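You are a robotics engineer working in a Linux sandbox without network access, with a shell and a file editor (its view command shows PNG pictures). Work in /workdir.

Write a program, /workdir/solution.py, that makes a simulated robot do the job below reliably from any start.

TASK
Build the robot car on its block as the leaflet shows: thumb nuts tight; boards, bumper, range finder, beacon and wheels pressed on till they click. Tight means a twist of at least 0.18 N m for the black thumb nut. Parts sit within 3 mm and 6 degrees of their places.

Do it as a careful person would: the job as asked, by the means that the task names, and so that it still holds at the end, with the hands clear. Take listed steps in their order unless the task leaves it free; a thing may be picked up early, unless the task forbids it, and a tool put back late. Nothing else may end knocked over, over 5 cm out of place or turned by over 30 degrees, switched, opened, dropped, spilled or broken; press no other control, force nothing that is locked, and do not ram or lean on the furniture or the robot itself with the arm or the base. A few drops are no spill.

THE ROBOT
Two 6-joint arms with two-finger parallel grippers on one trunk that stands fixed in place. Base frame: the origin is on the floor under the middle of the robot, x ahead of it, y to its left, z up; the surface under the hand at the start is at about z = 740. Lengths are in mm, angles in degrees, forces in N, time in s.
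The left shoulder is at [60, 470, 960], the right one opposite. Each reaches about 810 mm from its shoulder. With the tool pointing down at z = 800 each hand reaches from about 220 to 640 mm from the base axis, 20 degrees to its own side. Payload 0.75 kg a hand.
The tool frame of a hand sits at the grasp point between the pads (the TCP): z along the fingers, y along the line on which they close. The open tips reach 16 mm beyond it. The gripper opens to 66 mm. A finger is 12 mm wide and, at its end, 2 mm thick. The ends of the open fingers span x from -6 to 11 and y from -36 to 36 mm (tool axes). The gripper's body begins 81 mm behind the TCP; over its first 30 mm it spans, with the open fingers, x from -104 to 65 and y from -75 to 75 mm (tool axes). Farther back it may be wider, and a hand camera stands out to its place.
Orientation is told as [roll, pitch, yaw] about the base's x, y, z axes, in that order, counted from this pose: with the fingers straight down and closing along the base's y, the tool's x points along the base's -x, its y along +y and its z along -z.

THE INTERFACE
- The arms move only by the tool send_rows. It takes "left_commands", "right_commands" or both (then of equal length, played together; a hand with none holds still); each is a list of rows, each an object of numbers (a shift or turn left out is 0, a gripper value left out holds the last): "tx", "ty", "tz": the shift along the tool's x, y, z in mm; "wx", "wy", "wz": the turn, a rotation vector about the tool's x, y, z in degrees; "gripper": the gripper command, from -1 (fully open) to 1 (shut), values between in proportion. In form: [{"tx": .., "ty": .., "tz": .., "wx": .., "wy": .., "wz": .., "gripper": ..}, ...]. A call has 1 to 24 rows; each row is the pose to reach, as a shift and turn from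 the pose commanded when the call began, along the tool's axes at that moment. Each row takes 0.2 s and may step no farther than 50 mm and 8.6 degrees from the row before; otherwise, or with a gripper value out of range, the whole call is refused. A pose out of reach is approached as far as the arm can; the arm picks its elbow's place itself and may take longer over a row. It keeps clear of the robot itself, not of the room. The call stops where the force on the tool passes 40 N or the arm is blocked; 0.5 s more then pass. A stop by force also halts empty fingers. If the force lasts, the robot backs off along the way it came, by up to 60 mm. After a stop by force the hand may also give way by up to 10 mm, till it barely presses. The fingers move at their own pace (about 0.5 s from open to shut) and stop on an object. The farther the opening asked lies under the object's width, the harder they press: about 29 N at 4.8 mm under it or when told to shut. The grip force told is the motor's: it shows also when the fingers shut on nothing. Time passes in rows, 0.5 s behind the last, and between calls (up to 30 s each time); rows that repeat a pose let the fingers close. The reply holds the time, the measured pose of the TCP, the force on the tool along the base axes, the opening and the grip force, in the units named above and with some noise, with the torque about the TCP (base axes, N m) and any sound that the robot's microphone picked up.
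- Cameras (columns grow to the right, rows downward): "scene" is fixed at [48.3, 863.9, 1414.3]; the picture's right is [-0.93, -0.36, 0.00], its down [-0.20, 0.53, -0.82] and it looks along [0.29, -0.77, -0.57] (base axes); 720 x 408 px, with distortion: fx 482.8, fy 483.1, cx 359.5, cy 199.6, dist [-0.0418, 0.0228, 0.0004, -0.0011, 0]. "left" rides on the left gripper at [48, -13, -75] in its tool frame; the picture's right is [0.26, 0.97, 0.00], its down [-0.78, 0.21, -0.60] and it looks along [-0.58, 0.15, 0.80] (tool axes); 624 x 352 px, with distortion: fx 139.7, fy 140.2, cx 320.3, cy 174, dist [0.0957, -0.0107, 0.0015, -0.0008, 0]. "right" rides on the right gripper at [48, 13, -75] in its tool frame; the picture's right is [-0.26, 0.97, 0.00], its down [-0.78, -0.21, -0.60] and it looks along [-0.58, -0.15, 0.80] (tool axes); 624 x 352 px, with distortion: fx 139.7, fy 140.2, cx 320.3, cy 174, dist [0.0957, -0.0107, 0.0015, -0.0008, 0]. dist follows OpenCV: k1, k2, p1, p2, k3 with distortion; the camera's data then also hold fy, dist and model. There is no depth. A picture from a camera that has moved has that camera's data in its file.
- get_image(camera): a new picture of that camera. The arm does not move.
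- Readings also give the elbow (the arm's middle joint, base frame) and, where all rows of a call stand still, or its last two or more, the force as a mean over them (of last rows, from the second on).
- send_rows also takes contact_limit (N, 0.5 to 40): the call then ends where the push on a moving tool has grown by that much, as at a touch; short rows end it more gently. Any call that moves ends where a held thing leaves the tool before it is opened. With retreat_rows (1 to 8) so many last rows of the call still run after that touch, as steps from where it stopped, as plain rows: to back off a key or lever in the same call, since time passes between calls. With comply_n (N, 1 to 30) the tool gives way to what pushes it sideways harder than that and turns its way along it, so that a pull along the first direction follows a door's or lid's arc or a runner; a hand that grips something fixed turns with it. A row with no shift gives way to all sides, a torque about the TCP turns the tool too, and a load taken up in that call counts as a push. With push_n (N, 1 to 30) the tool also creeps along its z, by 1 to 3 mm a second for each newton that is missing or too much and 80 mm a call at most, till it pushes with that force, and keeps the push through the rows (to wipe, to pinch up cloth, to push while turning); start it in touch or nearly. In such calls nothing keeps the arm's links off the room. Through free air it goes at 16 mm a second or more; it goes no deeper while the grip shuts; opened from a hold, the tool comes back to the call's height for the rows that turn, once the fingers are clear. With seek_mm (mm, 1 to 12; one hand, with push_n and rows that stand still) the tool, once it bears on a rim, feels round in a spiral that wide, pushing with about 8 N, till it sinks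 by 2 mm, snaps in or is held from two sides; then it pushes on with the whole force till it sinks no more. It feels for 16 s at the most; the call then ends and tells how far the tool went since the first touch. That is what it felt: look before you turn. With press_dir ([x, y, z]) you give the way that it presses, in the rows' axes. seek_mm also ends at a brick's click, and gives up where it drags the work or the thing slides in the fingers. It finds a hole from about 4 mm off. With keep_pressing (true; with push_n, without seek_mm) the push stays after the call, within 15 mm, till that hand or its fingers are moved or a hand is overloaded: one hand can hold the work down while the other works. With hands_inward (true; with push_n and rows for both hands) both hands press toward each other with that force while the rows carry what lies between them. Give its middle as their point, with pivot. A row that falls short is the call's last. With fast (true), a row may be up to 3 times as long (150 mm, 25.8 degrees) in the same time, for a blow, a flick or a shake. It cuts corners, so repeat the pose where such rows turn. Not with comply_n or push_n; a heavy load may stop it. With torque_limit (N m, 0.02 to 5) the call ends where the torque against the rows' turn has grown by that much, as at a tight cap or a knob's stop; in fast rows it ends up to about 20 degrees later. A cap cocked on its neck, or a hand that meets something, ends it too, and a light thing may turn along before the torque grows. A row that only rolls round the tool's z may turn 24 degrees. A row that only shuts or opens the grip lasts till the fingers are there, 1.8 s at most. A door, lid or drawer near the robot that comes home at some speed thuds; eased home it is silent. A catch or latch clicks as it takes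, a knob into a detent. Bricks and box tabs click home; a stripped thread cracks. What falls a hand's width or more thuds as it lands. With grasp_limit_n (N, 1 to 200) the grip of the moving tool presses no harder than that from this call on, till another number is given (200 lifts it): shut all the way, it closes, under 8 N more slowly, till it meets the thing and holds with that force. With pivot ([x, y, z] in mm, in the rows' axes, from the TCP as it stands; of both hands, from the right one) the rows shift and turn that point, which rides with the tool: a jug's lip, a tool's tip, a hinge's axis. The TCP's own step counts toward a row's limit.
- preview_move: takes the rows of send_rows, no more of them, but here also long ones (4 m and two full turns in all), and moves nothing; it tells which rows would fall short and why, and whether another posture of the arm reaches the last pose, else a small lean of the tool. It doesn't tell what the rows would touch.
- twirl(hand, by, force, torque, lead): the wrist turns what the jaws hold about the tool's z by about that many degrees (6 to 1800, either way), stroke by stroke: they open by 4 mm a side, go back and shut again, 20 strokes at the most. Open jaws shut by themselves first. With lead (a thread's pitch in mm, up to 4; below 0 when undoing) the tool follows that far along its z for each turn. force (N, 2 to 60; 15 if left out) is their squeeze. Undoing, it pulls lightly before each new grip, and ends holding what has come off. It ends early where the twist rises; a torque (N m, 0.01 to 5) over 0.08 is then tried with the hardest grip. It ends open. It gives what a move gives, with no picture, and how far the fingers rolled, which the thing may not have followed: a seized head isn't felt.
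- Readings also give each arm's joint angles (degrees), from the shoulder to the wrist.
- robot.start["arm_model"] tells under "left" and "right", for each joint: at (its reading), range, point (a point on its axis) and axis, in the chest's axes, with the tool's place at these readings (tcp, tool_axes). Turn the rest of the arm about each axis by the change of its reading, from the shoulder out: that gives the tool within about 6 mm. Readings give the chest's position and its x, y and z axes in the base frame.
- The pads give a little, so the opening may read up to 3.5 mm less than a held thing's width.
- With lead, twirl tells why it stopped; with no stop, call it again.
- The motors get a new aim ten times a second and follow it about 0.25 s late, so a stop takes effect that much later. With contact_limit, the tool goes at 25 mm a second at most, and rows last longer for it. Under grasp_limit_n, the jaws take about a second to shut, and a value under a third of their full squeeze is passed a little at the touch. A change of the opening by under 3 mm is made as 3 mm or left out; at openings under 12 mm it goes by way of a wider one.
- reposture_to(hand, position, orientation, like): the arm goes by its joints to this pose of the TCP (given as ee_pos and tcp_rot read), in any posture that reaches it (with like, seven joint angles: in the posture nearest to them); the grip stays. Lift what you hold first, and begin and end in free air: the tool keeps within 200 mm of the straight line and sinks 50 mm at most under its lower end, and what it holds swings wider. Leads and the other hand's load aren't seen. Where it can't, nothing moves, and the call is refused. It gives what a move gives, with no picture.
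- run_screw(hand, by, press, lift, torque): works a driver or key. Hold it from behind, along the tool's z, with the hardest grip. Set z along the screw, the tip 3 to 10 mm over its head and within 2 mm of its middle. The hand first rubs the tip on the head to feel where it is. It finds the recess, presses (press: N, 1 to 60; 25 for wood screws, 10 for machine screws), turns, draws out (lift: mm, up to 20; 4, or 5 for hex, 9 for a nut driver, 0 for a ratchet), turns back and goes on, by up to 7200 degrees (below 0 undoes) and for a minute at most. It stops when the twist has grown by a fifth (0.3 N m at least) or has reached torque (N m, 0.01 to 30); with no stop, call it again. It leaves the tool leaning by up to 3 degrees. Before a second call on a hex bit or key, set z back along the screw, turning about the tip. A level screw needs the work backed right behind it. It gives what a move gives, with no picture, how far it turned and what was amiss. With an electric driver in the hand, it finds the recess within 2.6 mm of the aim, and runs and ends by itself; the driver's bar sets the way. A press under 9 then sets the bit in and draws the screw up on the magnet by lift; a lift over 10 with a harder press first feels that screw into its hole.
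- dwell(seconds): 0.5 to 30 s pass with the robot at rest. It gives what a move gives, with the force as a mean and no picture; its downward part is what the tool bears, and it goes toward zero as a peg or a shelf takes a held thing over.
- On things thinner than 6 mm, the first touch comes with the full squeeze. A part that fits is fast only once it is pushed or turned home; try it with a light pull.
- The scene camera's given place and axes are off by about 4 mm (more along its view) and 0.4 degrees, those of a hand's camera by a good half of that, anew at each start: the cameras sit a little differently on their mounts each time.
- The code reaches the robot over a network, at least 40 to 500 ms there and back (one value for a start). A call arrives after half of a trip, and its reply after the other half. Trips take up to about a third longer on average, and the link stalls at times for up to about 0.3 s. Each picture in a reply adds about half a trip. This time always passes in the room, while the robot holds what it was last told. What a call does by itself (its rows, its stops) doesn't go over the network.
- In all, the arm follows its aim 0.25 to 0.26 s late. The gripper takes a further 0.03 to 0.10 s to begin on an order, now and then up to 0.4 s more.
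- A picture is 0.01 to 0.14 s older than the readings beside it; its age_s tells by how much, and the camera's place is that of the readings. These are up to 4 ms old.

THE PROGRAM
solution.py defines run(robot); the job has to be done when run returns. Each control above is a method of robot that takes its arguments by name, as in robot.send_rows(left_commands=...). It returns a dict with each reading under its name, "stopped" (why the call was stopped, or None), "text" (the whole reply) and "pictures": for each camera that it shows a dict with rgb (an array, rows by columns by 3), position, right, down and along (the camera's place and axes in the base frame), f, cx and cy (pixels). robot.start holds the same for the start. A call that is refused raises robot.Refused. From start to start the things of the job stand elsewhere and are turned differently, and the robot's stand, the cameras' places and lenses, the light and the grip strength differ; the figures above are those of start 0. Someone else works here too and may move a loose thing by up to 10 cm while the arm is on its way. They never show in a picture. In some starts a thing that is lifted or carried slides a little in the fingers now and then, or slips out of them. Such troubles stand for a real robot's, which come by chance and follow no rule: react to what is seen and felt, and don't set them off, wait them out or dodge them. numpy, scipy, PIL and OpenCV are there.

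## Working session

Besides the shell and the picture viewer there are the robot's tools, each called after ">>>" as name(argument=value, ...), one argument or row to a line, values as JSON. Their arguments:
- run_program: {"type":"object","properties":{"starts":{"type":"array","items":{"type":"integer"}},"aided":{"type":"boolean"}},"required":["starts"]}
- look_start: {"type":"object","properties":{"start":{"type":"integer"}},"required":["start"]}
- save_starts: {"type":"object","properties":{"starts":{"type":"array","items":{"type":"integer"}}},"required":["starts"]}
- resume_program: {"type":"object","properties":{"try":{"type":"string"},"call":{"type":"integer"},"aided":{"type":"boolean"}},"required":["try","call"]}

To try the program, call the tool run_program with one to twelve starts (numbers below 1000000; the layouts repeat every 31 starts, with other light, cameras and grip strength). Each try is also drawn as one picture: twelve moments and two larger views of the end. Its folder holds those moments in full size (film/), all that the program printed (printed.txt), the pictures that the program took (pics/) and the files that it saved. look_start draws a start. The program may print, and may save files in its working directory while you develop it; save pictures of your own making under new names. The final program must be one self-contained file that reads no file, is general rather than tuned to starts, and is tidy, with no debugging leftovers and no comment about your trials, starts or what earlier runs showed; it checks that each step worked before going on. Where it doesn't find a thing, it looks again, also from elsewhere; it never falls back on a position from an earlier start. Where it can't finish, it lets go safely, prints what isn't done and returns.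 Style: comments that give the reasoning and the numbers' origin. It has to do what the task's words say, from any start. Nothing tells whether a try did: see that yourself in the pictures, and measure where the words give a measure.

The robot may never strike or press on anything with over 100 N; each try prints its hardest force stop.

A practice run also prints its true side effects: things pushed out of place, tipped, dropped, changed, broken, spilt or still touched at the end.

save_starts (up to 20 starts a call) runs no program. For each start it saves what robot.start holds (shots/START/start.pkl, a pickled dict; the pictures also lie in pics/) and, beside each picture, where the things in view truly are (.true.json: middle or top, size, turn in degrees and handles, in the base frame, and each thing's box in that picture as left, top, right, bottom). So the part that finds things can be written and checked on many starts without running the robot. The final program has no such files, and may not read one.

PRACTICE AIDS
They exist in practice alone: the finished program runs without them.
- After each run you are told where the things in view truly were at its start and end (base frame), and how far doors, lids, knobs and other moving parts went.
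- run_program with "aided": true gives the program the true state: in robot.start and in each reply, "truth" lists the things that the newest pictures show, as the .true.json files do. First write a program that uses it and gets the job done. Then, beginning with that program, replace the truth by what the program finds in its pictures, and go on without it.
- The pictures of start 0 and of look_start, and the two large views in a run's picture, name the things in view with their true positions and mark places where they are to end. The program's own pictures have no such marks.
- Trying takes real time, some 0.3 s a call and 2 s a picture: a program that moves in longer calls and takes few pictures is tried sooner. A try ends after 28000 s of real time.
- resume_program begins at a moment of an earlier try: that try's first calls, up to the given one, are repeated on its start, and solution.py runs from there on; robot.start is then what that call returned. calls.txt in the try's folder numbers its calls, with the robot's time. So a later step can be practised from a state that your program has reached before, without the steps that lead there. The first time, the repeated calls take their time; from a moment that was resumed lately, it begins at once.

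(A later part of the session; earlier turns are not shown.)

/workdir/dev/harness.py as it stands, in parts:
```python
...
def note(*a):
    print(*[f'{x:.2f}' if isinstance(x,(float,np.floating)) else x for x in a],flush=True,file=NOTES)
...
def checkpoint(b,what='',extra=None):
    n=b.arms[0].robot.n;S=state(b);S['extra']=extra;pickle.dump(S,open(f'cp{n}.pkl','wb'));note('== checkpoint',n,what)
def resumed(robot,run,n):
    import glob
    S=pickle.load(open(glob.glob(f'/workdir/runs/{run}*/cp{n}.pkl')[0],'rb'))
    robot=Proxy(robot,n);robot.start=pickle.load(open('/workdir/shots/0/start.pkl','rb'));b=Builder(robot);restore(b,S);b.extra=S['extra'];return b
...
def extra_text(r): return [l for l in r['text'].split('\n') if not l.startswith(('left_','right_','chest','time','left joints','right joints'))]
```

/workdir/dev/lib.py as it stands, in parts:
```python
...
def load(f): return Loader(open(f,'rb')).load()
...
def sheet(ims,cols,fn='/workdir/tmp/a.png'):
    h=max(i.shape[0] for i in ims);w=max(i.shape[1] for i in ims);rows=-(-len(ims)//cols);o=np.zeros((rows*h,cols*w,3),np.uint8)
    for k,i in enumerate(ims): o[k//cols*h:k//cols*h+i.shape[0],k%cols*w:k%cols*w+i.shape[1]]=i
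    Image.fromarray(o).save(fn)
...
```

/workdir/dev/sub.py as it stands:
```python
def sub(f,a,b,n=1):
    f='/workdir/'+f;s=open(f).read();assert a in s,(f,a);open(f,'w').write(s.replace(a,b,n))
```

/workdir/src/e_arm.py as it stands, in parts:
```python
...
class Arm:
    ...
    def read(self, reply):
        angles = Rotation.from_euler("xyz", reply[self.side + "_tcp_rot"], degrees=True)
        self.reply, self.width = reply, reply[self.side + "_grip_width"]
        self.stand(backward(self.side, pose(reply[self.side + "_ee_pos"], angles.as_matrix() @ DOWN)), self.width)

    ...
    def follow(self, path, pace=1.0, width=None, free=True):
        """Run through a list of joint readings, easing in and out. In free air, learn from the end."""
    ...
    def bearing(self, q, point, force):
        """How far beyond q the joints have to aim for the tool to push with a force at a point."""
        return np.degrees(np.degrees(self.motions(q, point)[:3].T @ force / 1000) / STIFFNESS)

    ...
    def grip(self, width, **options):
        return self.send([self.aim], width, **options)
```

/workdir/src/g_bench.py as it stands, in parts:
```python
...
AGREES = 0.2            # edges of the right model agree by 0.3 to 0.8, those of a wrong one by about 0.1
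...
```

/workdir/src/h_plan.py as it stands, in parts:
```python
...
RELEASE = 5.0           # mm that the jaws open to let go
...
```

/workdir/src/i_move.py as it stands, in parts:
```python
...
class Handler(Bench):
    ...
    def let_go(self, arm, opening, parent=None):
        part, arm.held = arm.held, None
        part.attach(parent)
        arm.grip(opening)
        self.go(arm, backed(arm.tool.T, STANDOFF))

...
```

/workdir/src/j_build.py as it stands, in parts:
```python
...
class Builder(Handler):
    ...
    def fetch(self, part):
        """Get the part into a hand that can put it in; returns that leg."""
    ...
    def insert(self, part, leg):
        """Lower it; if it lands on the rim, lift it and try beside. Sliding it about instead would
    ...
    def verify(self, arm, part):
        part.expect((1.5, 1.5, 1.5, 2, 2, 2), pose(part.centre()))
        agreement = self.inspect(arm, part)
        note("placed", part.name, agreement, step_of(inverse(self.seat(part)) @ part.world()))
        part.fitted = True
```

```bash
cd /workdir && cat src/i_move.py src/j_build.py dev/harness.py dev/lib.py dev/build.py dev/ov.py dev/sub.py tmp/x4.py tmp/t3.py tmp/t4.py
```

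```text
# ----------------------------------------------------------------------------------------------
# Handling: taking a part up, carrying it and letting it go.
# ----------------------------------------------------------------------------------------------

ROOM = 20.0             # mm kept from everything on a long move; the joints trail by up to half of it
IN_GRIP = (0.7, 0.4, 0.5, 0.5, 2, 0.7)     # how a part may sit off in the jaws: it can pivot about y


class Handler(Bench):

    def obstacles(self, but=None):
        return [node for node in self.known() + self.unseen if node is not but]

    def use(self, arm):
        """Make room for this arm."""
        for other in self.arms:
            if other is not arm and norm(other.tool.T[:3, 3] - station(other.side, *PARKED)[:3, 3]) > 60:
                self.travel(other, station(other.side, *PARKED))

    def travel(self, arm, goal, width=None):
        """Go to a pose by the lowest arc that keeps clear; the shoulder lifts it in the middle."""
        points = hand_points(max(arm.width, width or 0))[0][::2]
        if arm.held:
            points = np.vstack([points, apply(arm.held.T, np.vstack([arm.held.corners, arm.held.skin[0]]))])
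        obstacles, t = self.obstacles(arm.held), np.linspace(0, 1, 25)
        best = (-np.inf, None)
        for lift in (0, 2, 4, 7, 10, 14, 20, 28):
            wait = min(lift / 30, 0.2)
            path = arm.q + np.outer(np.clip((t - wait) / (1 - 2 * wait), 0, 1), arm.joints(goal) - arm.q)
            path[:, 1] -= lift * np.minimum(1, np.minimum(t, 1 - t) / 0.3)
            swept = np.array([apply(arm.true_pose(q), points) for q in path])
            room = np.array([min(clearance(obstacles, p, 0.0, ROOM), arm.over_platform(q, points) + 8)
                             for p, q in zip(swept, path)])
            near_ends = [room[k] - 2 + 0.15 * np.linalg.norm(swept[:, 0] - swept[k, 0], axis=1) for k in (0, -1)]
            best = max(best, ((room - np.minimum(ROOM, np.minimum(*near_ends))).min(), path), key=lambda b: b[0])
            if best[0] >= 0:
                break
        note("travel", arm.side, lift, best[0]) if best[0] < 0 else None
        self.check(arm, arm.follow(best[1], width=width))

    def check(self, arm, stopped):
        if stopped:
            raise Failed(f"the {arm.side} arm was stopped ({stopped})")

    def go(self, arm, goal, pace=0.4, free=True):
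        self.check(arm, arm.follow(arm.line(goal), pace, free=free))

    def inspect(self, arm, part, reaches=(6, 3)):
        """Take a picture and fit the tool and this part to it. Returns how well the part agrees."""
        view = arm.view()
        nodes = [node for node in self.known() if node is not part] + [part] + arm.fingers
        wanted = [node for node in self.car() + [self.studs] if node is not part] + [part]
        before, was = arm.tool.T, part.T
        agreement = arm.sight(view, nodes, [part], wanted, reaches)
        debug(self, arm, view, nodes, part, agreement, before, was)
        return agreement[part][0]

    def pick(self, part, leg):
        arm, grip, hold, part.T = leg.arm, leg.grip, leg.grip.T, leg.start
        self.use(arm)
        self.travel(arm, backed(part.T @ hold, STANDOFF), grip.opening)
        part.expect(ON_TABLE, pose(part.centre()))
        if self.inspect(arm, part, (12, 6, 3)) < AGREES:
            raise Failed(f"the {part.name} isn't where it was")
        self.go(arm, backed(part.T @ hold, 16))
        part.expect((1.5, 1.5, 0.3, 0.2, 0.2, 2), pose(part.centre()))
        self.inspect(arm, part)
        arm.settle(backed(part.T @ hold, 16), (1, 1, 3), PINCH, 3)
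        arm.settle(part.T @ hold, (1.2, 1.2, 1.0), PINCH, 4)
        note("gripping", part.name, arm.miss(part.T @ hold, PINCH))
        arm.grip(0)
        note("width", arm.width, grip.width)
        if abs(arm.width + 1.7 - grip.width) > 4:
            raise Failed(f"the jaws didn't get the {part.name}")
        # The jaws have centred it and turned it square to themselves.
        six = step_of(inverse(arm.tool.T) @ part.T @ hold) * (1, 0, 1, 0, 1, 0)
        part.T, part.parent, arm.held = step(six) @ inverse(hold), arm.tool, part
        self.go(arm, shifted(arm.tool.T, Z * LIFT))
        self.watch(arm, (8, 5, 3))

    def watch(self, arm, reaches=(5, 3), share=1.0):
        """See how the held part sits in the jaws."""
        arm.held.expect(np.multiply(IN_GRIP, share), arm.tool.T @ pose(PINCH))
        if self.inspect(arm, arm.held, reaches) < AGREES / 2:
            raise Failed(f"the {arm.held.name} has slipped")

    def holding(self, arm, T):
        """The tool's pose at which the held part has the pose T."""
        return T @ inverse(arm.held.T)

    def let_go(self, arm, opening, parent=None):
        part, arm.held = arm.held, None
        part.attach(parent)
        arm.grip(opening)
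        self.go(arm, backed(arm.tool.T, STANDOFF))

    def set_down(self, part, leg):
        arm = leg.arm
        self.travel(arm, self.holding(arm, shifted(leg.end, Z * LIFT)))
        self.watch(arm)
        self.go(arm, self.holding(arm, shifted(leg.end, -Z * 1.5)), 0.25, free=False)
        self.let_go(arm, leg.grip.opening)
        part.raised = 0.0
        part.T = leg.end
        part.expect(ON_TABLE, pose(part.centre()))
        self.inspect(arm, part, (8, 5, 3))


# ----------------------------------------------------------------------------------------------
# Building.
# ----------------------------------------------------------------------------------------------

# A part goes in from about 1 mm off, and the arm scatters by half of that.
PECKS = [(0, 0), (0, 0), *circle((0, 0), 1.1, 6)[[0, 3, 1, 4, 2, 5]], (0, 0), *circle((0, 0), 2.0, 9)[np.arange(9) * 4 % 9]]


class Builder(Handler):

    def seat(self, part):
        """What goes on the deck goes where the deck really is."""
        deck = self.part("deck")
        on_deck = deck.fitted and part is not deck and part.seat[2, 3] == DECK_TOP
        return (deck.world() @ inverse(deck.seat) if on_deck else self.chassis.T) @ part.seat

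    def fetch(self, part):
        """Get the part into a hand that can put it in; returns that leg."""
        for _ in range(4):
            cost, leg = plan(self.arms, part, self.seat(part), self.obstacles(part))
            if leg is None:
                raise Failed(f"no grip on the {part.name} has room")
            note("leg", part.name, leg.arm.side, cost, leg.last, "lean", [round(np.degrees(np.arccos(-(T @ leg.grip.T)[2, 2].clip(-1, 1)))) for T in (leg.start, leg.end)], apply(leg.grip.T, PINCH))
            self.pick(part, leg)
            if leg.last:
                return leg
            self.set_down(part, leg)
        raise Failed(f"the {part.name} couldn't be handed on")

    def insert(self, part, leg):
        """Lower it; if it lands on the rim, lift it and try beside. Sliding it about instead would
        drag the chassis along."""
        arm, seat = leg.arm, leg.end

        def above(height, beside=(0, 0)):
            return self.holding(arm, shifted(seat, (*beside, height)))

        def off():
            return part.world()[:3, 3] - seat[:3, 3]

        self.travel(arm, above(part.entry + HOVER))
        self.watch(arm)
        for count, beside in enumerate(PECKS):
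            self.go(arm, above(part.entry + 5, beside), 0.25)
            if count % 3 == 0:
                self.watch(arm, share=0.4)
            self.go(arm, above(max(part.entry - 6, -2), beside), 0.1, free=False)
            note("peck", np.array(beside), off())
            if off()[2] < part.entry - 2.5:
                break
            self.go(arm, above(part.entry + 10, off()[:2]), free=False)
        else:
            raise Failed(f"the {part.name} doesn't go in")
        if part.entry > 6:
            self.go(arm, above(-2.5, off()[:2]), 0.2, free=False)
        note("seated", step_of(inverse(seat) @ part.world()))

    def verify(self, arm, part):
        part.expect((1.5, 1.5, 1.5, 2, 2, 2), pose(part.centre()))
        agreement = self.inspect(arm, part)
        note("placed", part.name, agreement, step_of(inverse(self.seat(part)) @ part.world()))
        part.fitted = True
import pickle,time,os,sys
np.set_printoptions(suppress=True,linewidth=220,precision=2)
class Proxy:
    "counts and logs calls"
    def __init__(s,robot,n=0,verbose=False):
        s.robot,s.n,s.start,s.Refused,s.verbose,s.log=robot,n,robot.start,robot.Refused,verbose,open('log.txt','w')
    def __getattr__(s,name):
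        def call(**kw):
            r=getattr(s.robot,name)(**kw);s.n+=1
            a={k:(len(v) if k.endswith('commands') else v) for k,v in kw.items()}
            print('####',s.n,name,a,'\n',r.get('text'),file=s.log,flush=True)
            return r
        return call
def _cls(n): return globals()[n]
def _new(n): c=globals()[n];return c.__new__(c)
class _Named:
    pass
class Saver(pickle.Pickler):
    def persistent_id(s,o):
        if isinstance(o,Proxy): return 'robot'
        if (isinstance(o,type) or callable(o)) and globals().get(getattr(o,'__name__',''),None) is o and getattr(o,'__module__',None)==_cls.__module__: return 'g:'+o.__name__
class Loader(pickle.Unpickler):
    robot=None
    def persistent_load(s,p): return Loader.robot if p=='robot' else globals()[p[2:]]
def dump(o,f):
    with open(f,'wb') as h: Saver(h).dump(o)
def overlay(v,nodes,window=None,s=2,gamma=.75):
    window=window or (0,0,WIDTH,HEIGHT);l,t,r,b=window
    col,near,num,_=draw(v,nodes,window,s)
    im=cv2.resize(v.image[t:b,l:r],None,fx=s,fy=s,interpolation=cv2.INTER_CUBIC).clip(0,255);im=(255*(im/255)**gamma).astype(np.uint8)
    g=col.sum(2);e=np.zeros(g.shape,bool);e[:,1:]|=np.abs(np.diff(g,axis=1))>14;e[1:]|=np.abs(np.diff(g,axis=0))>14
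    im[e]=(0.5*im[e]+0.5*np.array([255,40,255])).astype(np.uint8);return im
def note(*a):
    print(*[f'{x:.2f}' if isinstance(x,(float,np.floating)) else x for x in a],flush=True,file=NOTES)
NOTES=open('notes.txt','a') if 'runs' in os.getcwd() else sys.stdout
SHOW=[0]
def debug(b,arm,view,nodes,part,agreement,before,was):
    n=getattr(arm.robot,'n',0);f=lambda v:'['+' '.join(f'{x:.1f}' for x in v)+']'
    ref=max((x for x in agreement if x is not part),key=lambda x:agreement[x][1])
    note(f'  #{n} see {agreement[part][0]:.2f}/{agreement[part][1]} {ref.name[:5]} {agreement[ref][0]:.2f} tool',f(step_of(inverse(before)@arm.tool.T)),'part',f(step_of(pose(-part.middle)@inverse(was)@part.T@pose(part.middle))))
    pickle.dump(dict(state(b),side=arm.side,part=part.name,image=view.image.astype(np.float16),extra=None),open(f'st{n}.pkl','wb'))
    l,t,r,bb=view.window([part],45)
    if r-l>8 and bb-t>8: cv2.imwrite(f'ov{n:04d}.jpg',overlay(view,nodes,(l,t,r,bb),3 if r-l<170 else 2)[...,::-1])
def state(b):
    nodes=[b.table,b.chassis,b.block,b.studs,b.leaflet]+b.parts;nm=lambda n:None if n is None else n.name if n.name!='tool' else [a.side for a in b.arms if a.tool is n][0]
    plain=lambda o:{k:v for k,v in vars(o).items() if k in('T','found','fitted','raised','error','covariance','lag','lag_covariance','q','aim','width','balance','blur','told_mount','reply','clicked')}
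    S=dict(nodes={n.name:(plain(n),nm(n.parent)) for n in nodes},fixed=[n.name for n in b.fixed],unseen=[(n.name,n.T,[s.corners for s in n.solids]) for n in b.unseen[1:]],arms=[(plain(a),a.camera.T,nm(a.held)) for a in b.arms])
    for a in S['arms']: a[0]['reply']={k:v for k,v in a[0]['reply'].items() if k not in('pictures',)}
    return S
def restore(b,S):
    nodes={n.name:n for n in [b.table,b.chassis,b.block,b.studs,b.leaflet]+b.parts};nodes.update({a.side:a.tool for a in b.arms});nodes[None]=None
    for k,(d,p) in S['nodes'].items(): vars(nodes[k]).update(d);nodes[k].parent=nodes[p]
    b.fixed=[nodes[k] for k in S['fixed']];b.unseen+=[Node(n,T,[Solid(c,DARK) for c in cs]) for n,T,cs in S['unseen']]
    for a,(d,C,h) in zip(b.arms,S['arms']): vars(a).update({k:v for k,v in d.items() if not k.startswith('lag') or d['lag'].ndim==1});a.camera.T=C;a.held=nodes[h];q=a.q;a.q=None;a.stand(q,a.width)
def checkpoint(b,what='',extra=None):
    n=b.arms[0].robot.n;S=state(b);S['extra']=extra;pickle.dump(S,open(f'cp{n}.pkl','wb'));note('== checkpoint',n,what)
def resumed(robot,run,n):
    import glob
    S=pickle.load(open(glob.glob(f'/workdir/runs/{run}*/cp{n}.pkl')[0],'rb'))
    robot=Proxy(robot,n);robot.start=pickle.load(open('/workdir/shots/0/start.pkl','rb'));b=Builder(robot);restore(b,S);b.extra=S['extra'];return b
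def truth_of(b,name):
    r=max((a.reply for a in b.arms),key=lambda r:r.get('time',0));t=r.get('truth') or []
    return [(x['centre'],x['yaw'],x.get('tilt')) for x in (t['things'] if isinstance(t,dict) else t) if name in x['name']]
_send=Arm.send
def send(a,aims,width=None,**kw):
    q0,a0=a.q.copy(),a.aim.copy();r=_send(a,aims,width,**kw)
    if 'runs' in os.getcwd():
        with open('moves.pkl','ab') as h: pickle.dump(dict(n=a.robot.n,side=a.side,q0=q0,a0=a0,aims=np.array(aims),q=a.q.copy(),lag=a.lag.copy(),F=a.reply[a.side+'_contact_force'],M=a.reply[a.side+'_wrist_torque'],t=a.reply['time'],held=a.held and a.held.name,stopped=r),h)
    return r
Arm.send=send
def moves(run):
    import glob
    o=[];h=open(glob.glob(f'/workdir/runs/{run}*')[0]+'/moves.pkl','rb')
    try:
        while 1: o.append(pickle.load(h))
    except EOFError: return o
def extra_text(r): return [l for l in r['text'].split('\n') if not l.startswith(('left_','right_','chest','time','left joints','right joints'))]
"offline: all of src in this namespace plus viewing helpers"
import glob,re,pickle,json,time,sys,os
P=lambda v:v
for f in sorted(glob.glob('/workdir/src/*.py')): exec(compile(open(f).read(),f,'exec'))
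exec(open('/workdir/dev/harness.py').read())
from PIL import Image
def load(f): return Loader(open(f,'rb')).load()
def label(im,t):
    im=np.ascontiguousarray(im);cv2.putText(im,str(t),(3,14),0,0.45,(255,255,0),1);return im
def sheet(ims,cols,fn='/workdir/tmp/a.png'):
    h=max(i.shape[0] for i in ims);w=max(i.shape[1] for i in ims);rows=-(-len(ims)//cols);o=np.zeros((rows*h,cols*w,3),np.uint8)
    for k,i in enumerate(ims): o[k//cols*h:k//cols*h+i.shape[0],k%cols*w:k%cols*w+i.shape[1]]=i
    Image.fromarray(o).save(fn)
def pictures(run,side=None):
    o=[]
    for f in sorted(glob.glob(f'{run}/pics/*.png')):
        n,s=os.path.basename(f)[:-4].split('_')[:2]
        if s=='scene' or (side and s!=side) or not os.path.exists(f[:-3]+'json'): continue
        p=json.load(open(f[:-3]+'json'));p['rgb']=np.array(Image.open(f).convert('RGB'));p['side']=s;p['n']=int(n);o.append(p)
    return o
def start_of(k):
    class R: start=pickle.load(open(f'/workdir/shots/{k}/start.pkl','rb'))
    return R
def see(a,p,w=66): a.stand(backward(a.side,camera_pose(p)@inverse(a.told_mount)),w)
def ovs(run,ns=None,cols=4,size=300):
    run=glob.glob(f'/workdir/runs/{run}*')[0];fs=sorted(glob.glob(run+'/ov*.jpg'));fs=[f for f in fs if ns is None or int(f[-8:-4]) in ns];ims=[]
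    for f in fs:
        im=np.array(Image.open(f));k=size/max(im.shape[:2]);ims.append(label(cv2.resize(im,None,fx=k,fy=k,interpolation=cv2.INTER_AREA),f[-8:-4]))
    sheet(ims,cols)
"""python dev/build.py [dev script]: joins src/* into solution.py; with a script, appends the dev harness and it."""
import glob,re,sys
s=''.join(open(f).read() for f in sorted(glob.glob('/workdir/src/*.py')))
s=re.sub(r'\bP\((-?[\d.]+)\)',r'\1',s)
if len(sys.argv)>1: s+='\n\n'+open('/workdir/dev/harness.py').read()+'\n\n'+open(sys.argv[1]).read()
compile(s,'solution.py','exec');open('/workdir/solution.py','w').write(s);print(len(s.splitlines()),'lines')
"python dev/ov.py RUN size cols n n n..."
exec(open('/workdir/dev/lib.py').read())
ovs(sys.argv[1],[int(x) for x in sys.argv[4:]] or None,int(sys.argv[3]),int(sys.argv[2]))
def sub(f,a,b,n=1):
    f='/workdir/'+f;s=open(f).read();assert a in s,(f,a);open(f,'w').write(s.replace(a,b,n))
def run(robot):
    b=resumed(robot,'017',142)
    for part in b.parts[3:4]:
        leg=b.fetch(part);b.insert(part,leg);b.let_go(leg.arm,leg.grip.width+RELEASE,b.chassis);b.verify(leg.arm,part);checkpoint(b,part.name)
    for part in b.parts[4:6]:
        leg=b.fetch(part);b.insert(part,leg);arm=leg.arm;checkpoint(b,'in',(leg.arm.side,leg.end))
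        q=arm.q.copy();pt=part.centre();v=q
        for N in (3,6,9,12,16,20,25,30):
            w=q+arm.bearing(q,pt,-Z*N);st=arm.follow([v,w],.3,free=False);v=w
            note(N,step_of(inverse(leg.end)@part.world()),arm.reply[arm.side+'_contact_force'],st,extra_text(arm.reply))
            if st or 'click' in arm.reply['text']: break
        if not st: arm.follow([v,arm.q],.5,free=False)
        note(step_of(inverse(leg.end)@part.world()))
        b.let_go(leg.arm,leg.grip.width+RELEASE,b.chassis);b.verify(leg.arm,part);checkpoint(b,part.name)
exec(open('dev/det.py').read().split("if __name__")[0])
for run in sys.argv[1:]:
    if os.path.exists(run+'/found.pkl'): b=load(run+'/found.pkl');K=kit()
    else:
        b,ev=reopen(run)
        for n in b.fixed+[b.leaflet]+[f for a in b.arms for f in a.fingers]: Node.__init__(n,n.name,n.T,n.solids,n.parent)
        b.find_all(ev);dump(b,run+'/found.pkl');K=kit()
    for p,k in zip(b.parts,K): k.T,k.found=p.T,p.found
    b.parts=K;shanks=Node('shanks',np.eye(4),[rod((s*75,0),3.1,(0,57),LIGHT) for s in SIDES],b.chassis);o=[]
    print(run,b.chassis.T[:2,3]-np.mean([a.error[6:8] for a in b.arms],0),[p.name for p in K if not p.found])
    for p in b.parts:
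        seat=b.chassis.T@p.seat;s=p.name[:2]+p.name.split()[-1][:3]+':';t=time.time()
        for i in range(4):
            c,l=plan(b.arms,p,seat,[n for n in b.known() if n is not p]+[shanks])
            if l is None: s+=' NONE';break
            ln=[np.degrees(np.arccos(-(T@l.grip.T)[2,2].clip(-1,1))) for T in(l.start,l.end)]
            s+=f' {l.arm.side[0]}{c:.1f}({ln[0]:.0f},{ln[1]:.0f})';p.T=l.end
            if l.last: break
        p.T=seat;o.append(s+f' {time.time()-t:.0f}s')
    print(' | '.join(o))
exec(open('dev/det.py').read().split("if __name__")[0])
def opened(run):
    b=load(run+'/found.pkl');K=kit()
    for p,k in zip(b.parts,K): k.T,k.found=p.T,p.found
    b.parts=K;b.fixed.append(Node('shanks',np.eye(4),[rod((s*75,0),3.1,(0,57),LIGHT) for s in SIDES],b.chassis));return b
def why(b,name,end=True):
    p=b.part(name)
    for q in b.parts[:b.parts.index(p)]: q.T=b.chassis.T@q.seat
    obs=[n for n in b.known() if n is not p];ghost=Node('ghost',np.eye(4),p.solids)
    for a in b.arms:
        rows=[]
        for T in p.twins(b.chassis.T@p.seat if end else p.T):
            tools=T@np.array([g.T for g in p.grips]);c=strain(a,tools);ghost.T=T
            for k in np.nonzero(np.isfinite(c))[0]:
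                g=p.grips[k];pts,m=hand_points(min(g.opening,g.width+RELEASE) if end else g.opening)
                sw=np.vstack([apply(backed(tools[k],by),pts) for by in (0,20,STANDOFF)])
                r=[(clearance([o],sw,np.tile(m,3),4.),o.name) for o in obs]+[(clearance([ghost],sw,0,4.),'own')]
                rows.append((min(r),np.degrees(np.arccos(-tools[k][2,2])),tools[k][2,0]>0,apply(g.T,PINCH),c[k]))
        rows.sort(key=lambda r:-r[0][0]);print(' ',name,'end' if end else 'start',a.side,len(rows),' '.join(f'[{r[0][0]:.1f} {r[0][1]} lean{r[1]:.0f} up{int(r[2])} {r[3].round()}]' for r in rows[:3]))
if __name__=='__main__':
  for run,names in(('011_start0',('right motor','right wheel')),('012_start2',('beacon',)),('012_start3',('motor clamp',)),('012_start5',('left motor',)),('012_start6',('right motor','motor clamp','bumper','short spacer','deck','battery','right wheel'))):
    print(run)
    for n in names:
        why(opened('runs/'+run),n,False);why(opened('runs/'+run),n)
```

```bash
cd /workdir && ls runs | tail -8 && ls runs/025_start0 | head -30 && tail -40 runs/025_start0/notes.txt && ls shots && python - <<'E'
import json
t=json.load(open('shots/0/pics/000_scene.true.json')) if __import__('os').path.exists('shots/0/pics/000_scene.true.json') else None
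print(t if t is None else json.dumps(t)[:1500])
E
```

```text
020_start0
021_start0
022_start1
022_start2
022_start3
023_start0
024_start0
025_start0
calls.txt
cp161.pkl
cp182.pkl
cp194.pkl
cp207.pkl
cp219.pkl
film
film.png
log.txt
moves.pkl
notes.txt
ov0144.jpg
ov0146.jpg
ov0151.jpg
ov0154.jpg
ov0156.jpg
ov0161.jpg
ov0164.jpg
ov0166.jpg
ov0173.jpg
ov0176.jpg
ov0178.jpg
ov0194.jpg
ov0196.jpg
ov0198.jpg
ov0202.jpg
ov0204.jpg
ov0206.jpg
ov0219.jpg
pics
  #178 see 0.50/270 cell  0.40 tool [-0.0 -0.2 -0.0 0.0 0.0 -0.0] part [0.0 -0.0 -0.0 0.0 -0.0 -0.0]
peck [0 0] [ 2.28 -0.93  4.85]
peck [0 0] [-0.62  0.11  1.39]
seated [-0.62  0.11  1.39 -0.08  0.01 -0.32]
== checkpoint 182 in
3 [-0.85  0.45  0.48  0.13 -0.19 -0.37] [6.6, -7.3, 6.4] None []
6 [-1.07  1.47  0.3   0.41 -0.21 -0.69] [1.1, -2.6, 10.2] None []
9 [-1.13  1.71  0.2   0.71 -0.22 -0.8 ] [-4.9, 3.0, 10.0] None []
12 [-1.17  1.86  0.03  1.11 -0.53 -0.96] [3.9, -6.1, 14.7] None []
16 [-1.09  1.95 -0.14  1.21 -0.74 -1.02] [2.5, -5.5, 17.8] None []
20 [-1.12  2.2  -0.42  1.59 -1.16 -1.36] [1.2, -5.5, 20.0] None []
25 [-1.02  1.94 -1.38  1.9  -1.57 -1.29] [-0.2, -4.7, 22.2] None ['heard: snap']
30 [-0.97  2.02 -1.53  2.01 -1.67 -1.27] [5.2, -10.9, 28.2] None []
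[-0.83  1.81 -1.04  1.91 -1.86 -1.13]
  #194 see 0.54/202 cell  0.53 tool [-0.4 0.2 -0.1 0.1 -0.1 0.1] part [0.8 -1.8 0.4 -0.5 -0.4 0.2]
placed bumper 0.54 [ 0.01 -0.11 -0.67  1.37 -2.29 -0.91]
== checkpoint 194 bumper
leg driver board left 4.98 True lean [6, 6] [0.  0.  5.5]
  #196 see 0.35/195 block 0.00 tool [0.0 0.0 -0.0 0.0 -0.0 -0.0] part [2.1 -0.5 -0.0 0.0 0.0 -0.0]
  #198 see 0.32/248 block 0.00 tool [0.0 -0.0 -0.1 0.0 0.0 -0.0] part [0.1 0.2 -0.0 0.0 -0.0 -0.1]
gripping driver board [-0.25  0.35 -0.24]
width 42.20 43
  #202 see 0.30/262 block 0.00 tool [0.0 0.0 0.0 0.0 0.0 0.0] part [1.4 0.2 0.4 0.0 -0.7 0.0]
  #204 see 0.25/230 chass 0.39 tool [-0.3 -0.1 -0.2 -0.0 0.1 0.1] part [-0.1 -0.4 0.3 0.1 -0.4 0.2]
  #206 see 0.23/223 chass 0.33 tool [0.1 -0.0 0.1 -0.0 -0.0 0.0] part [0.0 -0.0 0.1 0.0 -0.1 0.0]
peck [0 0] [-0.4   0.62  0.64]
seated [-0.4   0.62  0.64 -0.01 -0.02  0.11]
== checkpoint 207 in
3 [-0.32  0.53  0.28 -0.21  0.08  0.09] [11.3, -12.2, 8.6] None []
6 [-0.37  0.51  0.16 -0.31 -0.02  0.09] [13.5, -14.2, 11.1] None []
9 [-0.47  0.62  0.16 -0.31 -0.02  0.09] [-4.2, 5.7, 10.5] None []
12 [-0.35  0.88  0.01 -0.31  0.18  0.08] [0.6, -0.5, 13.6] None []
16 [ 0.01  0.19 -0.9  -0.6   0.08  0.26] [15.2, -15.0, 18.3] None ['heard: snap']
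20 [-0.08  0.25 -0.99 -0.7   0.08  0.36] [-1.4, 4.2, 16.9] None []
25 [-0.18  0.13 -1.11 -0.89  0.39  0.52] [-5.1, 6.8, 22.6] None []
30 [-0.58  0.02 -2.22 -1.08  0.69  0.7 ] [9.4, -7.4, 27.9] None []
[-0.58 -0.08 -1.92 -1.09  0.69  0.6 ]
  #219 see 0.21/161 chass 0.47 tool [0.5 -0.1 -0.2 -0.0 0.0 -0.1] part [0.4 0.0 0.5 0.1 -0.7 -0.8]
placed driver board 0.21 [ 0.03  0.01 -1.42 -1.   -0.03 -0.25]
== checkpoint 219 driver board
0
1
10
11
12
13
14
15
2
3
4
5
6
7
8
9
{"time_s": 0.0, "things": [{"name": "drive motor", "centre": [639.0, 153.0, 751.0], "size": [22.0, 65.0, 36.0], "yaw": 177.0, "tilt": 90, "foot_top_z": [740.0, 762.0], "box": [217, 211, 245, 227]}, {"name": "drive motor", "centre": [642.0, -96.0, 751.0], "size": [22.0, 65.0, 36.0], "yaw": 15.0, "tilt": 90, "foot_top_z": [740.0, 762.0], "box": [268, 164, 293, 174]}, {"name": "motor clamp", "centre": [462.0, 391.0, 749.0], "size": [102.0, 22.0, 18.0], "yaw": 33.0, "tilt": 0, "foot_top_z": [740.0, 758.0], "box": [211, 308, 269, 327]}, {"name": "cell pack", "centre": [495.0, 210.0, 755.0], "size": [58.0, 31.0, 30.0], "yaw": -124.0, "tilt": 0, "foot_top_z": [740.0, 770.0], "box": [257, 236, 289, 264]}, {"name": "short spacer", "centre": [257.0, 252.0, 746.0], "size": [15.0, 15.0, 13.0], "yaw": 70.0, "tilt": 0, "foot_top_z": [740.0, 753.0], "box": [369, 290, 377, 300]}, {"name": "long spacer", "centre": [313.0, 29.0, 760.0], "size": [15.0, 15.0, 40.0], "yaw": 120.0, "tilt": 0, "foot_top_z": [740.0, 780.0], "box": [379, 209, 386, 226]}, {"name": "car deck", "centre": [513.0, -357.0, 771.0], "size": [86.0, 229.0, 22.0], "yaw": -94.0, "tilt": 0, "foot_top_z": [760.0, 782.0], "box": [324, 117, 400, 144]}, {"name": "purple battery", "centre": [457.0, 310.0, 763.0], "size": [26.0, 17.0, 46.0], "yaw": -150.0, "tilt": 0, "foot_top_z":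 [740.0, 786.0], "box": [256, 271, 273, 295]}, {"name": "kit wheel", "centre": [622.0, 246.0, 773.0], "size": [65.0, 65.0, 26.0], "yaw": 86.0, "tilt": 90, "fo
```

View /workdir/start0/pics/000_scene.png

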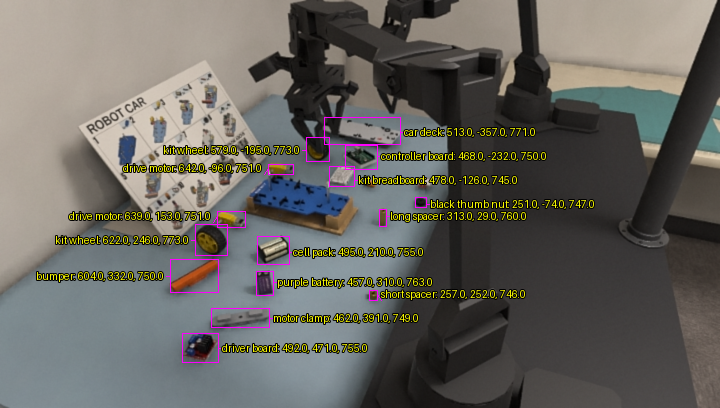

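```bash
cd /workdir && python - <<'E'
import json,glob,collections
c=collections.Counter()
for f in glob.glob('shots/*/pics/*.true.json'):
    t=json.load(open(f))
    for x in t['things']: c[x['name']]+=1
print(c)
print([k for k in t if k!='things'])
E
cat >> src/j_build.py <<'E'

    def press(self, arm, point, way, most=33):
        """Push ever harder till something clicks. Returns whether it did."""
        start = last = arm.q.copy()
        for force in range(9, most + 1, 4):
            goal = start + arm.bearing(start, point, way * force)
            stopped = arm.follow([last, goal], 0.3, free=False)
            clicked, last = "heard:" in arm.reply["text"], goal
            note("press", force, stopped, extra_text(arm.reply), arm.reply[arm.side + "_contact_force"])
            if stopped or clicked:
                break
        if not stopped:
            arm.follow([last, arm.q], 0.5, free=False)
        return clicked
E
cat > tmp/x5.py <<'E'
def run(robot):
    b=resumed(robot,'025',219)
    for part in b.parts[6:8]:
        leg=b.fetch(part);b.insert(part,leg);b.let_go(leg.arm,leg.grip.width+RELEASE,b.chassis);b.verify(leg.arm,part);checkpoint(b,part.name)
    part=b.part('deck');leg=b.fetch(part);checkpoint(b,'deck held',(leg.arm.side,leg.end))
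E
python dev/build.py tmp/x5.py
```

```text
Counter({'drive motor': 96, 'kit wheel': 96, 'black thumb nut': 96, 'motor clamp': 48, 'cell pack': 48, 'long spacer': 48, 'car deck': 48, 'purple battery': 48, 'driver board': 48, 'bumper': 48, 'kit breadboard': 48, 'controller board': 48, 'short spacer': 45, 'range finder': 3})
['time_s']
1758 lines
```

>>> resume_program(
  try="025_start0",
  call=219,
)

```text
start 0: the program crashed; ended at 527 s after 23 calls; force stops 0; side effects: none; picture: runs/026_start0/film.png
truly, at the start (base frame, mm): drive motor middle [639.0, 153.0, 751.0], turned 177.0 degrees; drive motor middle [642.0, -96.0, 751.0], turned 15.0 degrees; motor clamp middle [462.0, 391.0, 749.0], turned 33.0 degrees; cell pack middle [495.0, 210.0, 755.0], turned -124.0 degrees; short spacer middle [257.0, 252.0, 746.0], turned 70.0 degrees; long spacer middle [313.0, 29.0, 760.0], turned 120.0 degrees; car deck middle [513.0, -357.0, 771.0], turned -94.0 degrees; purple battery middle [457.0, 310.0, 763.0], turned -150.0 degrees; kit wheel middle [622.0, 246.0, 773.0], turned 86.0 degrees; kit wheel middle [579.0, -195.0, 773.0], turned 79.0 degrees; driver board middle [492.0, 471.0, 755.0], turned -84.0 degrees; bumper middle [604.0, 332.0, 750.0], turned 68.0 degrees; black thumb nut middle [251.0, -74.0, 747.0], turned -42.0 degrees; black thumb nut middle [498.0, -39.0, 747.0], turned 72.0 degrees; kit breadboard middle [478.0, -126.0, 745.0], turned -87.0 degrees; controller board middle [468.0, -232.0, 750.0], turned -30.0 degrees
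truly, at the end (base frame, mm): drive motor middle [569.0, 96.0, 795.0], turned 160.0 degrees; drive motor middle [570.0, 5.0, 795.0], turned 16.0 degrees; motor clamp middle [587.0, 51.0, 810.0], turned -89.0 degrees; cell pack middle [517.0, 50.0, 799.0], turned 90.0 degrees; short spacer middle [257.0, 252.0, 746.0], turned 70.0 degrees; long spacer middle [437.0, 50.0, 804.0], turned 129.0 degrees; car deck middle [513.0, -357.0, 771.0], turned -94.0 degrees; purple battery middle [457.0, 310.0, 763.0], turned -150.0 degrees; kit wheel middle [622.0, 246.0, 773.0], turned 86.0 degrees; kit wheel middle [579.0, -195.0, 773.0], turned 79.0 degrees; driver board middle [471.0, 50.0, 799.0], turned -90.0 degrees; bumper middle [408.0, 50.0, 794.0], turned -91.0 degrees; black thumb nut middle [498.0, -39.0, 747.0], turned 72.0 degrees; kit breadboard middle [478.0, -126.0, 745.0], turned -87.0 degrees; controller board middle [468.0, -232.0, 750.0], turned -30.0 degrees; range finder middle [261.0, -158.0, 749.0], turned 88.0 degrees
Traceback (most recent call last):
  File "solution.py", line 1757, in run
    leg=b.fetch(part);b.insert(part,leg);b.let_go(leg.arm,leg.grip.width+RELEASE,b.chassis);b.verify(leg.arm,part);checkpoint(b,part.name)
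  File "solution.py", line 1620, in fetch
    self.pick(part, leg)
    ~~~~~~~~~^^^^^^^^^^^
  File "solution.py", line 1552, in pick
    raise Failed(f"the {part.name} isn't where it was")
<run_path>.Failed: the short spacer isn't where it was
```

```bash
cd /workdir && cat runs/026_start0/notes.txt && python dev/ov.py 026 260 4
```

```text
leg long spacer left 3.79 True lean [12, 12] [ 0.  0. 28.]
  #221 see 0.50/60 block 0.73 tool [0.0 0.1 0.1 0.0 -0.0 0.0] part [-0.6 -0.2 -0.0 0.0 -0.0 0.6]
  #223 see 0.37/72 block 0.63 tool [-0.1 0.1 0.0 0.0 0.0 0.0] part [0.1 0.1 -0.0 0.0 -0.0 0.0]
gripping long spacer [-0.45 -0.59  0.58]
width 14.40 15.60
  #231 see 0.46/79 block 0.66 tool [0.0 0.0 0.0 -0.0 -0.0 0.0] part [0.1 -0.0 -0.1 0.1 -0.8 -0.0]
  #233 see 0.33/60 chass 0.41 tool [0.4 -0.1 -0.0 0.0 0.0 0.0] part [-0.0 -0.1 -0.0 -0.0 0.0 -0.0]
  #235 see 0.38/64 chass 0.45 tool [0.0 0.0 -0.0 -0.0 -0.0 0.0] part [0.0 -0.0 0.0 -0.0 -0.0 0.0]
peck [0 0] [-0.7  -0.63 51.2 ]
seated [-0.19 -0.66  0.27  0.1  -0.2   0.03]
  #240 see 0.32/50 bumpe 0.52 tool [0.3 0.0 0.1 0.0 0.0 0.0] part [-0.4 0.1 -0.2 -0.3 -0.8 -0.0]
placed long spacer 0.32 [ -0.44  -0.56   0.02  -0.34  -0.98 -12.  ]
== checkpoint 240 long spacer
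leg short spacer left 6.01 True lean [30, 30] [0.  0.  7.5]
  #242 see 0.16/45 block 0.54 tool [0.1 -0.1 -0.0 0.0 -0.0 0.0] part [1.0 -0.8 0.0 -0.0 -0.0 -0.1]
```

View /workdir/tmp/a.png

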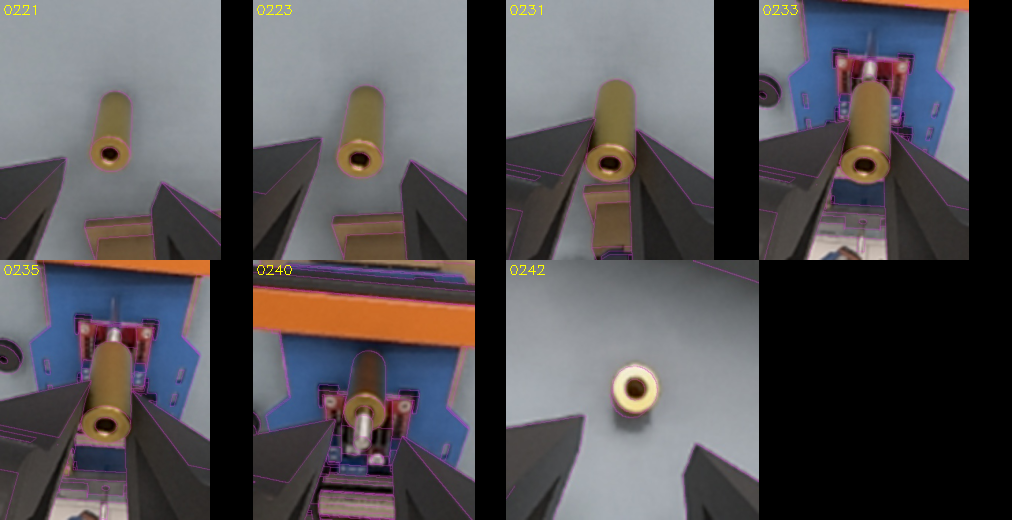

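```bash
cd /workdir && python - <<'E'
exec(open('dev/sub.py').read())
sub('src/i_move.py',"(12, 6, 3)) < AGREES:","(12, 6, 3)) < AGREES / 2:")
E
cat > tmp/x5.py <<'E'
def run(robot):
    b=resumed(robot,'026',240)
    for part in b.parts[7:8]:
        leg=b.fetch(part);b.insert(part,leg);b.let_go(leg.arm,leg.grip.width+RELEASE,b.chassis);b.verify(leg.arm,part);checkpoint(b,part.name)
    part=b.part('deck');leg=b.fetch(part);checkpoint(b,'deck held',(leg.arm.side,leg.end))
E
python dev/build.py tmp/x5.py
```

```text
1758 lines
```

>>> resume_program(
  try="026_start0",
  call=240,
)

```text
start 0: the program crashed; ended at 578 s after 28 calls; force stops 0; side effects: kc deck is still touched; kc deck does not stay where it was left; picture: runs/027_start0/film.png
truly, at the start (base frame, mm): drive motor middle [639.0, 153.0, 751.0], turned 177.0 degrees; drive motor middle [642.0, -96.0, 751.0], turned 15.0 degrees; motor clamp middle [462.0, 391.0, 749.0], turned 33.0 degrees; cell pack middle [495.0, 210.0, 755.0], turned -124.0 degrees; short spacer middle [257.0, 252.0, 746.0], turned 70.0 degrees; long spacer middle [313.0, 29.0, 760.0], turned 120.0 degrees; car deck middle [513.0, -357.0, 771.0], turned -94.0 degrees; purple battery middle [457.0, 310.0, 763.0], turned -150.0 degrees; kit wheel middle [622.0, 246.0, 773.0], turned 86.0 degrees; kit wheel middle [579.0, -195.0, 773.0], turned 79.0 degrees; driver board middle [492.0, 471.0, 755.0], turned -84.0 degrees; bumper middle [604.0, 332.0, 750.0], turned 68.0 degrees; black thumb nut middle [251.0, -74.0, 747.0], turned -42.0 degrees; black thumb nut middle [498.0, -39.0, 747.0], turned 72.0 degrees; kit breadboard middle [478.0, -126.0, 745.0], turned -87.0 degrees; controller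 board middle [468.0, -232.0, 750.0], turned -30.0 degrees
truly, at the end (base frame, mm): drive motor middle [568.0, 95.0, 795.0], turned 152.0 degrees; drive motor middle [569.0, 5.0, 795.0], turned 28.0 degrees; motor clamp middle [586.0, 50.0, 810.0], turned -89.0 degrees; cell pack middle [516.0, 50.0, 799.0], turned 90.0 degrees; short spacer middle [587.0, 50.0, 817.0], turned -171.0 degrees; long spacer middle [436.0, 50.0, 804.0], turned 129.0 degrees; car deck middle [494.0, -356.0, 774.0], turned -100.0 degrees; purple battery middle [457.0, 310.0, 763.0], turned -150.0 degrees; kit wheel middle [622.0, 246.0, 773.0], turned 86.0 degrees; kit wheel middle [579.0, -195.0, 773.0], turned 79.0 degrees; driver board middle [470.0, 50.0, 799.0], turned -90.0 degrees; bumper middle [407.0, 50.0, 794.0], turned -91.0 degrees; black thumb nut middle [251.0, -74.0, 747.0], turned -42.0 degrees; black thumb nut middle [498.0, -39.0, 747.0], turned 72.0 degrees; kit breadboard middle [478.0, -126.0, 745.0], turned -87.0 degrees; controller board middle [468.0, -232.0, 750.0], turned -30.0 degrees
Traceback (most recent call last):
  File "solution.py", line 1758, in run
    part=b.part('deck');leg=b.fetch(part);checkpoint(b,'deck held',(leg.arm.side,leg.end))
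                            ~~~~~~~^^^^^^
  File "solution.py", line 1620, in fetch
    self.pick(part, leg)
    ~~~~~~~~~^^^^^^^^^^^
  File "solution.py", line 1562, in pick
    raise Failed(f"the jaws didn't get the {part.name}")
<run_path>.Failed: the jaws didn't get the deck
```

```bash
cd /workdir && cat runs/027_start0/notes.txt && python dev/ov.py 027 520 2 259 261 263 264 265 266; ls runs/027_start0/ov*
```

```text
leg short spacer left 6.01 True lean [30, 30] [0.  0.  7.5]
  #242 see 0.19/43 block 0.63 tool [-0.0 -0.0 -0.1 0.0 -0.0 -0.0] part [0.9 -0.6 0.0 -0.0 -0.0 -0.1]
  #244 see 0.17/50 block 0.00 tool [-0.0 0.0 0.0 -0.0 -0.0 0.0] part [-0.0 -0.1 0.0 -0.0 -0.0 0.0]
gripping short spacer [-1.08  0.31  0.15]
width 14.80 15.60
  #248 see 0.22/51 block 0.66 tool [0.1 -0.1 0.1 -0.0 0.0 0.0] part [-0.6 0.1 0.2 -0.0 -0.5 -0.0]
  #250 see 0.21/46 chass 0.31 tool [0.0 0.2 0.0 -0.0 0.0 0.0] part [0.5 -0.1 -0.2 0.0 0.4 -0.0]
  #252 see 0.27/44 chass 0.32 tool [-0.1 0.0 -0.0 0.0 0.0 0.0] part [0.0 -0.0 -0.0 0.0 0.1 0.0]
peck [0 0] [-0.82  0.24 22.23]
seated [ 0.36  0.66 -0.89 -0.02  0.05  0.22]
  #257 see 0.41/24 chass 0.33 tool [0.2 -0.5 0.1 0.1 0.0 0.0] part [-0.5 -0.2 0.1 0.1 0.0 0.0]
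placed short spacer 0.41 [ -0.39  -0.37  -0.83  -0.04   0.13 120.22]
== checkpoint 257 short spacer
leg deck right 7.34 True lean [24, 24] [-36.3 -35.5   9.5]
  #260 see 0.68/654 block 0.00 tool [0.6 0.1 -0.8 -0.1 -0.0 -0.1] part [0.9 0.6 -0.3 0.1 0.3 0.3]
  #262 see 0.65/707 block 0.00 tool [0.1 -0.1 -0.1 -0.0 -0.0 -0.0] part [-0.0 0.0 -0.1 0.1 0.0 -0.0]
gripping deck [-1.05  1.24 -1.38]
width 0.00 49.80
runs/027_start0/ov0242.jpg
runs/027_start0/ov0244.jpg
runs/027_start0/ov0248.jpg
runs/027_start0/ov0250.jpg
runs/027_start0/ov0252.jpg
runs/027_start0/ov0257.jpg
runs/027_start0/ov0260.jpg
runs/027_start0/ov0262.jpgTraceback (most recent call last):
  File "/workdir/dev/ov.py", line 3, in <module>
    ovs(sys.argv[1],[int(x) for x in sys.argv[4:]] or None,int(sys.argv[3]),int(sys.argv[2]))
    ~~~^^^^^^^^^^^^^^^^^^^^^^^^^^^^^^^^^^^^^^^^^^^^^^^^^^^^^^^^^^^^^^^^^^^^^^^^^^^^^^^^^^^^^^
  File "<string>", line 29, in ovs
  File "<string>", line 11, in sheet
ValueError: max() iterable argument is empty
```

View /workdir/tmp/a.png

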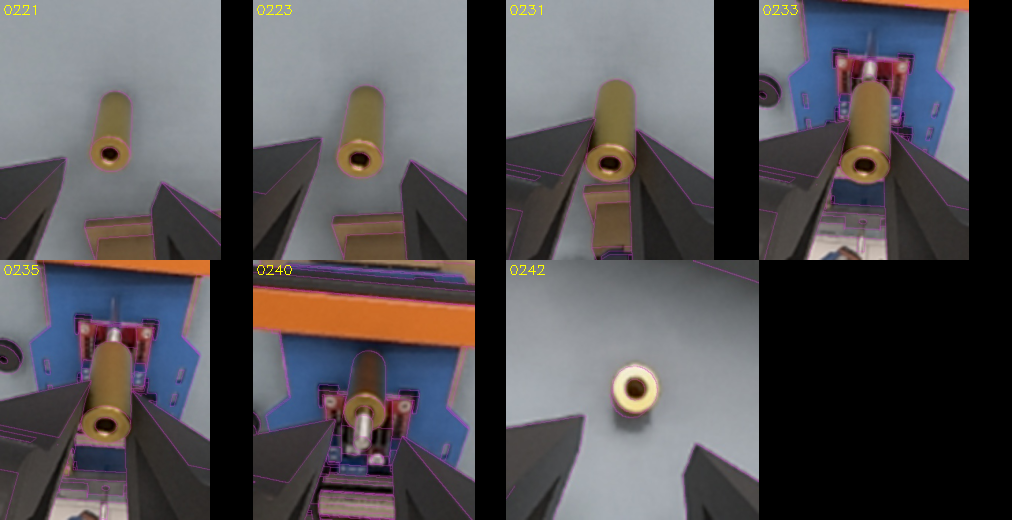

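```bash
cd /workdir && python - <<'E'
exec(open('dev/lib.py').read())
ims=[np.array(Image.open(f'runs/027_start0/ov0{n}.jpg')) for n in (260,262)]
ims=[cv2.resize(i,None,fx=560/i.shape[1],fy=560/i.shape[1],interpolation=cv2.INTER_AREA) for i in ims]
print(sorted(os.listdir('runs/027_start0/film')))
sheet(ims,2)
E
tail -22 runs/027_start0/log.txt | cut -c1-200 | grep -v left_
```

```text
['00_484s.png', '01_484s.png', '02_510s.png', '03_510s.png', '04_510s.png', '05_542s.png', '06_542s.png', '07_570s.png', '08_570s.png', '09_570s.png', '10_578s.png', '11_578s.png']
 time: 578.3
right_ee_pos: [481.2, -406.1, 786.6]
right_tcp_rot: [-0.5, 26.6, -101.5]
right_contact_force: [7.7, -0.4, -5.0]
right_mean force: [9.4, -0.81, -4.65]
right_wrist_torque: [-0.05, -0.17, -0.14]
right_grip_width: 0.0
right_grip_force: 21.3
right_joint angles: [-3.4, 30.7, 0.0, 107.1, 38.5, 45.7, 69.7]
right_elbow: [264.1, -482.1, 1187.0]
right joints allow a turn about the tool's z of: [100.0, -240.0]
chest position: [0.2, 0.1, 960.1]
chest axes: [[1.0, 0.0, 0.0], [0.0, 1.0, 0.0], [0.0, 0.0, 1.0]]
```

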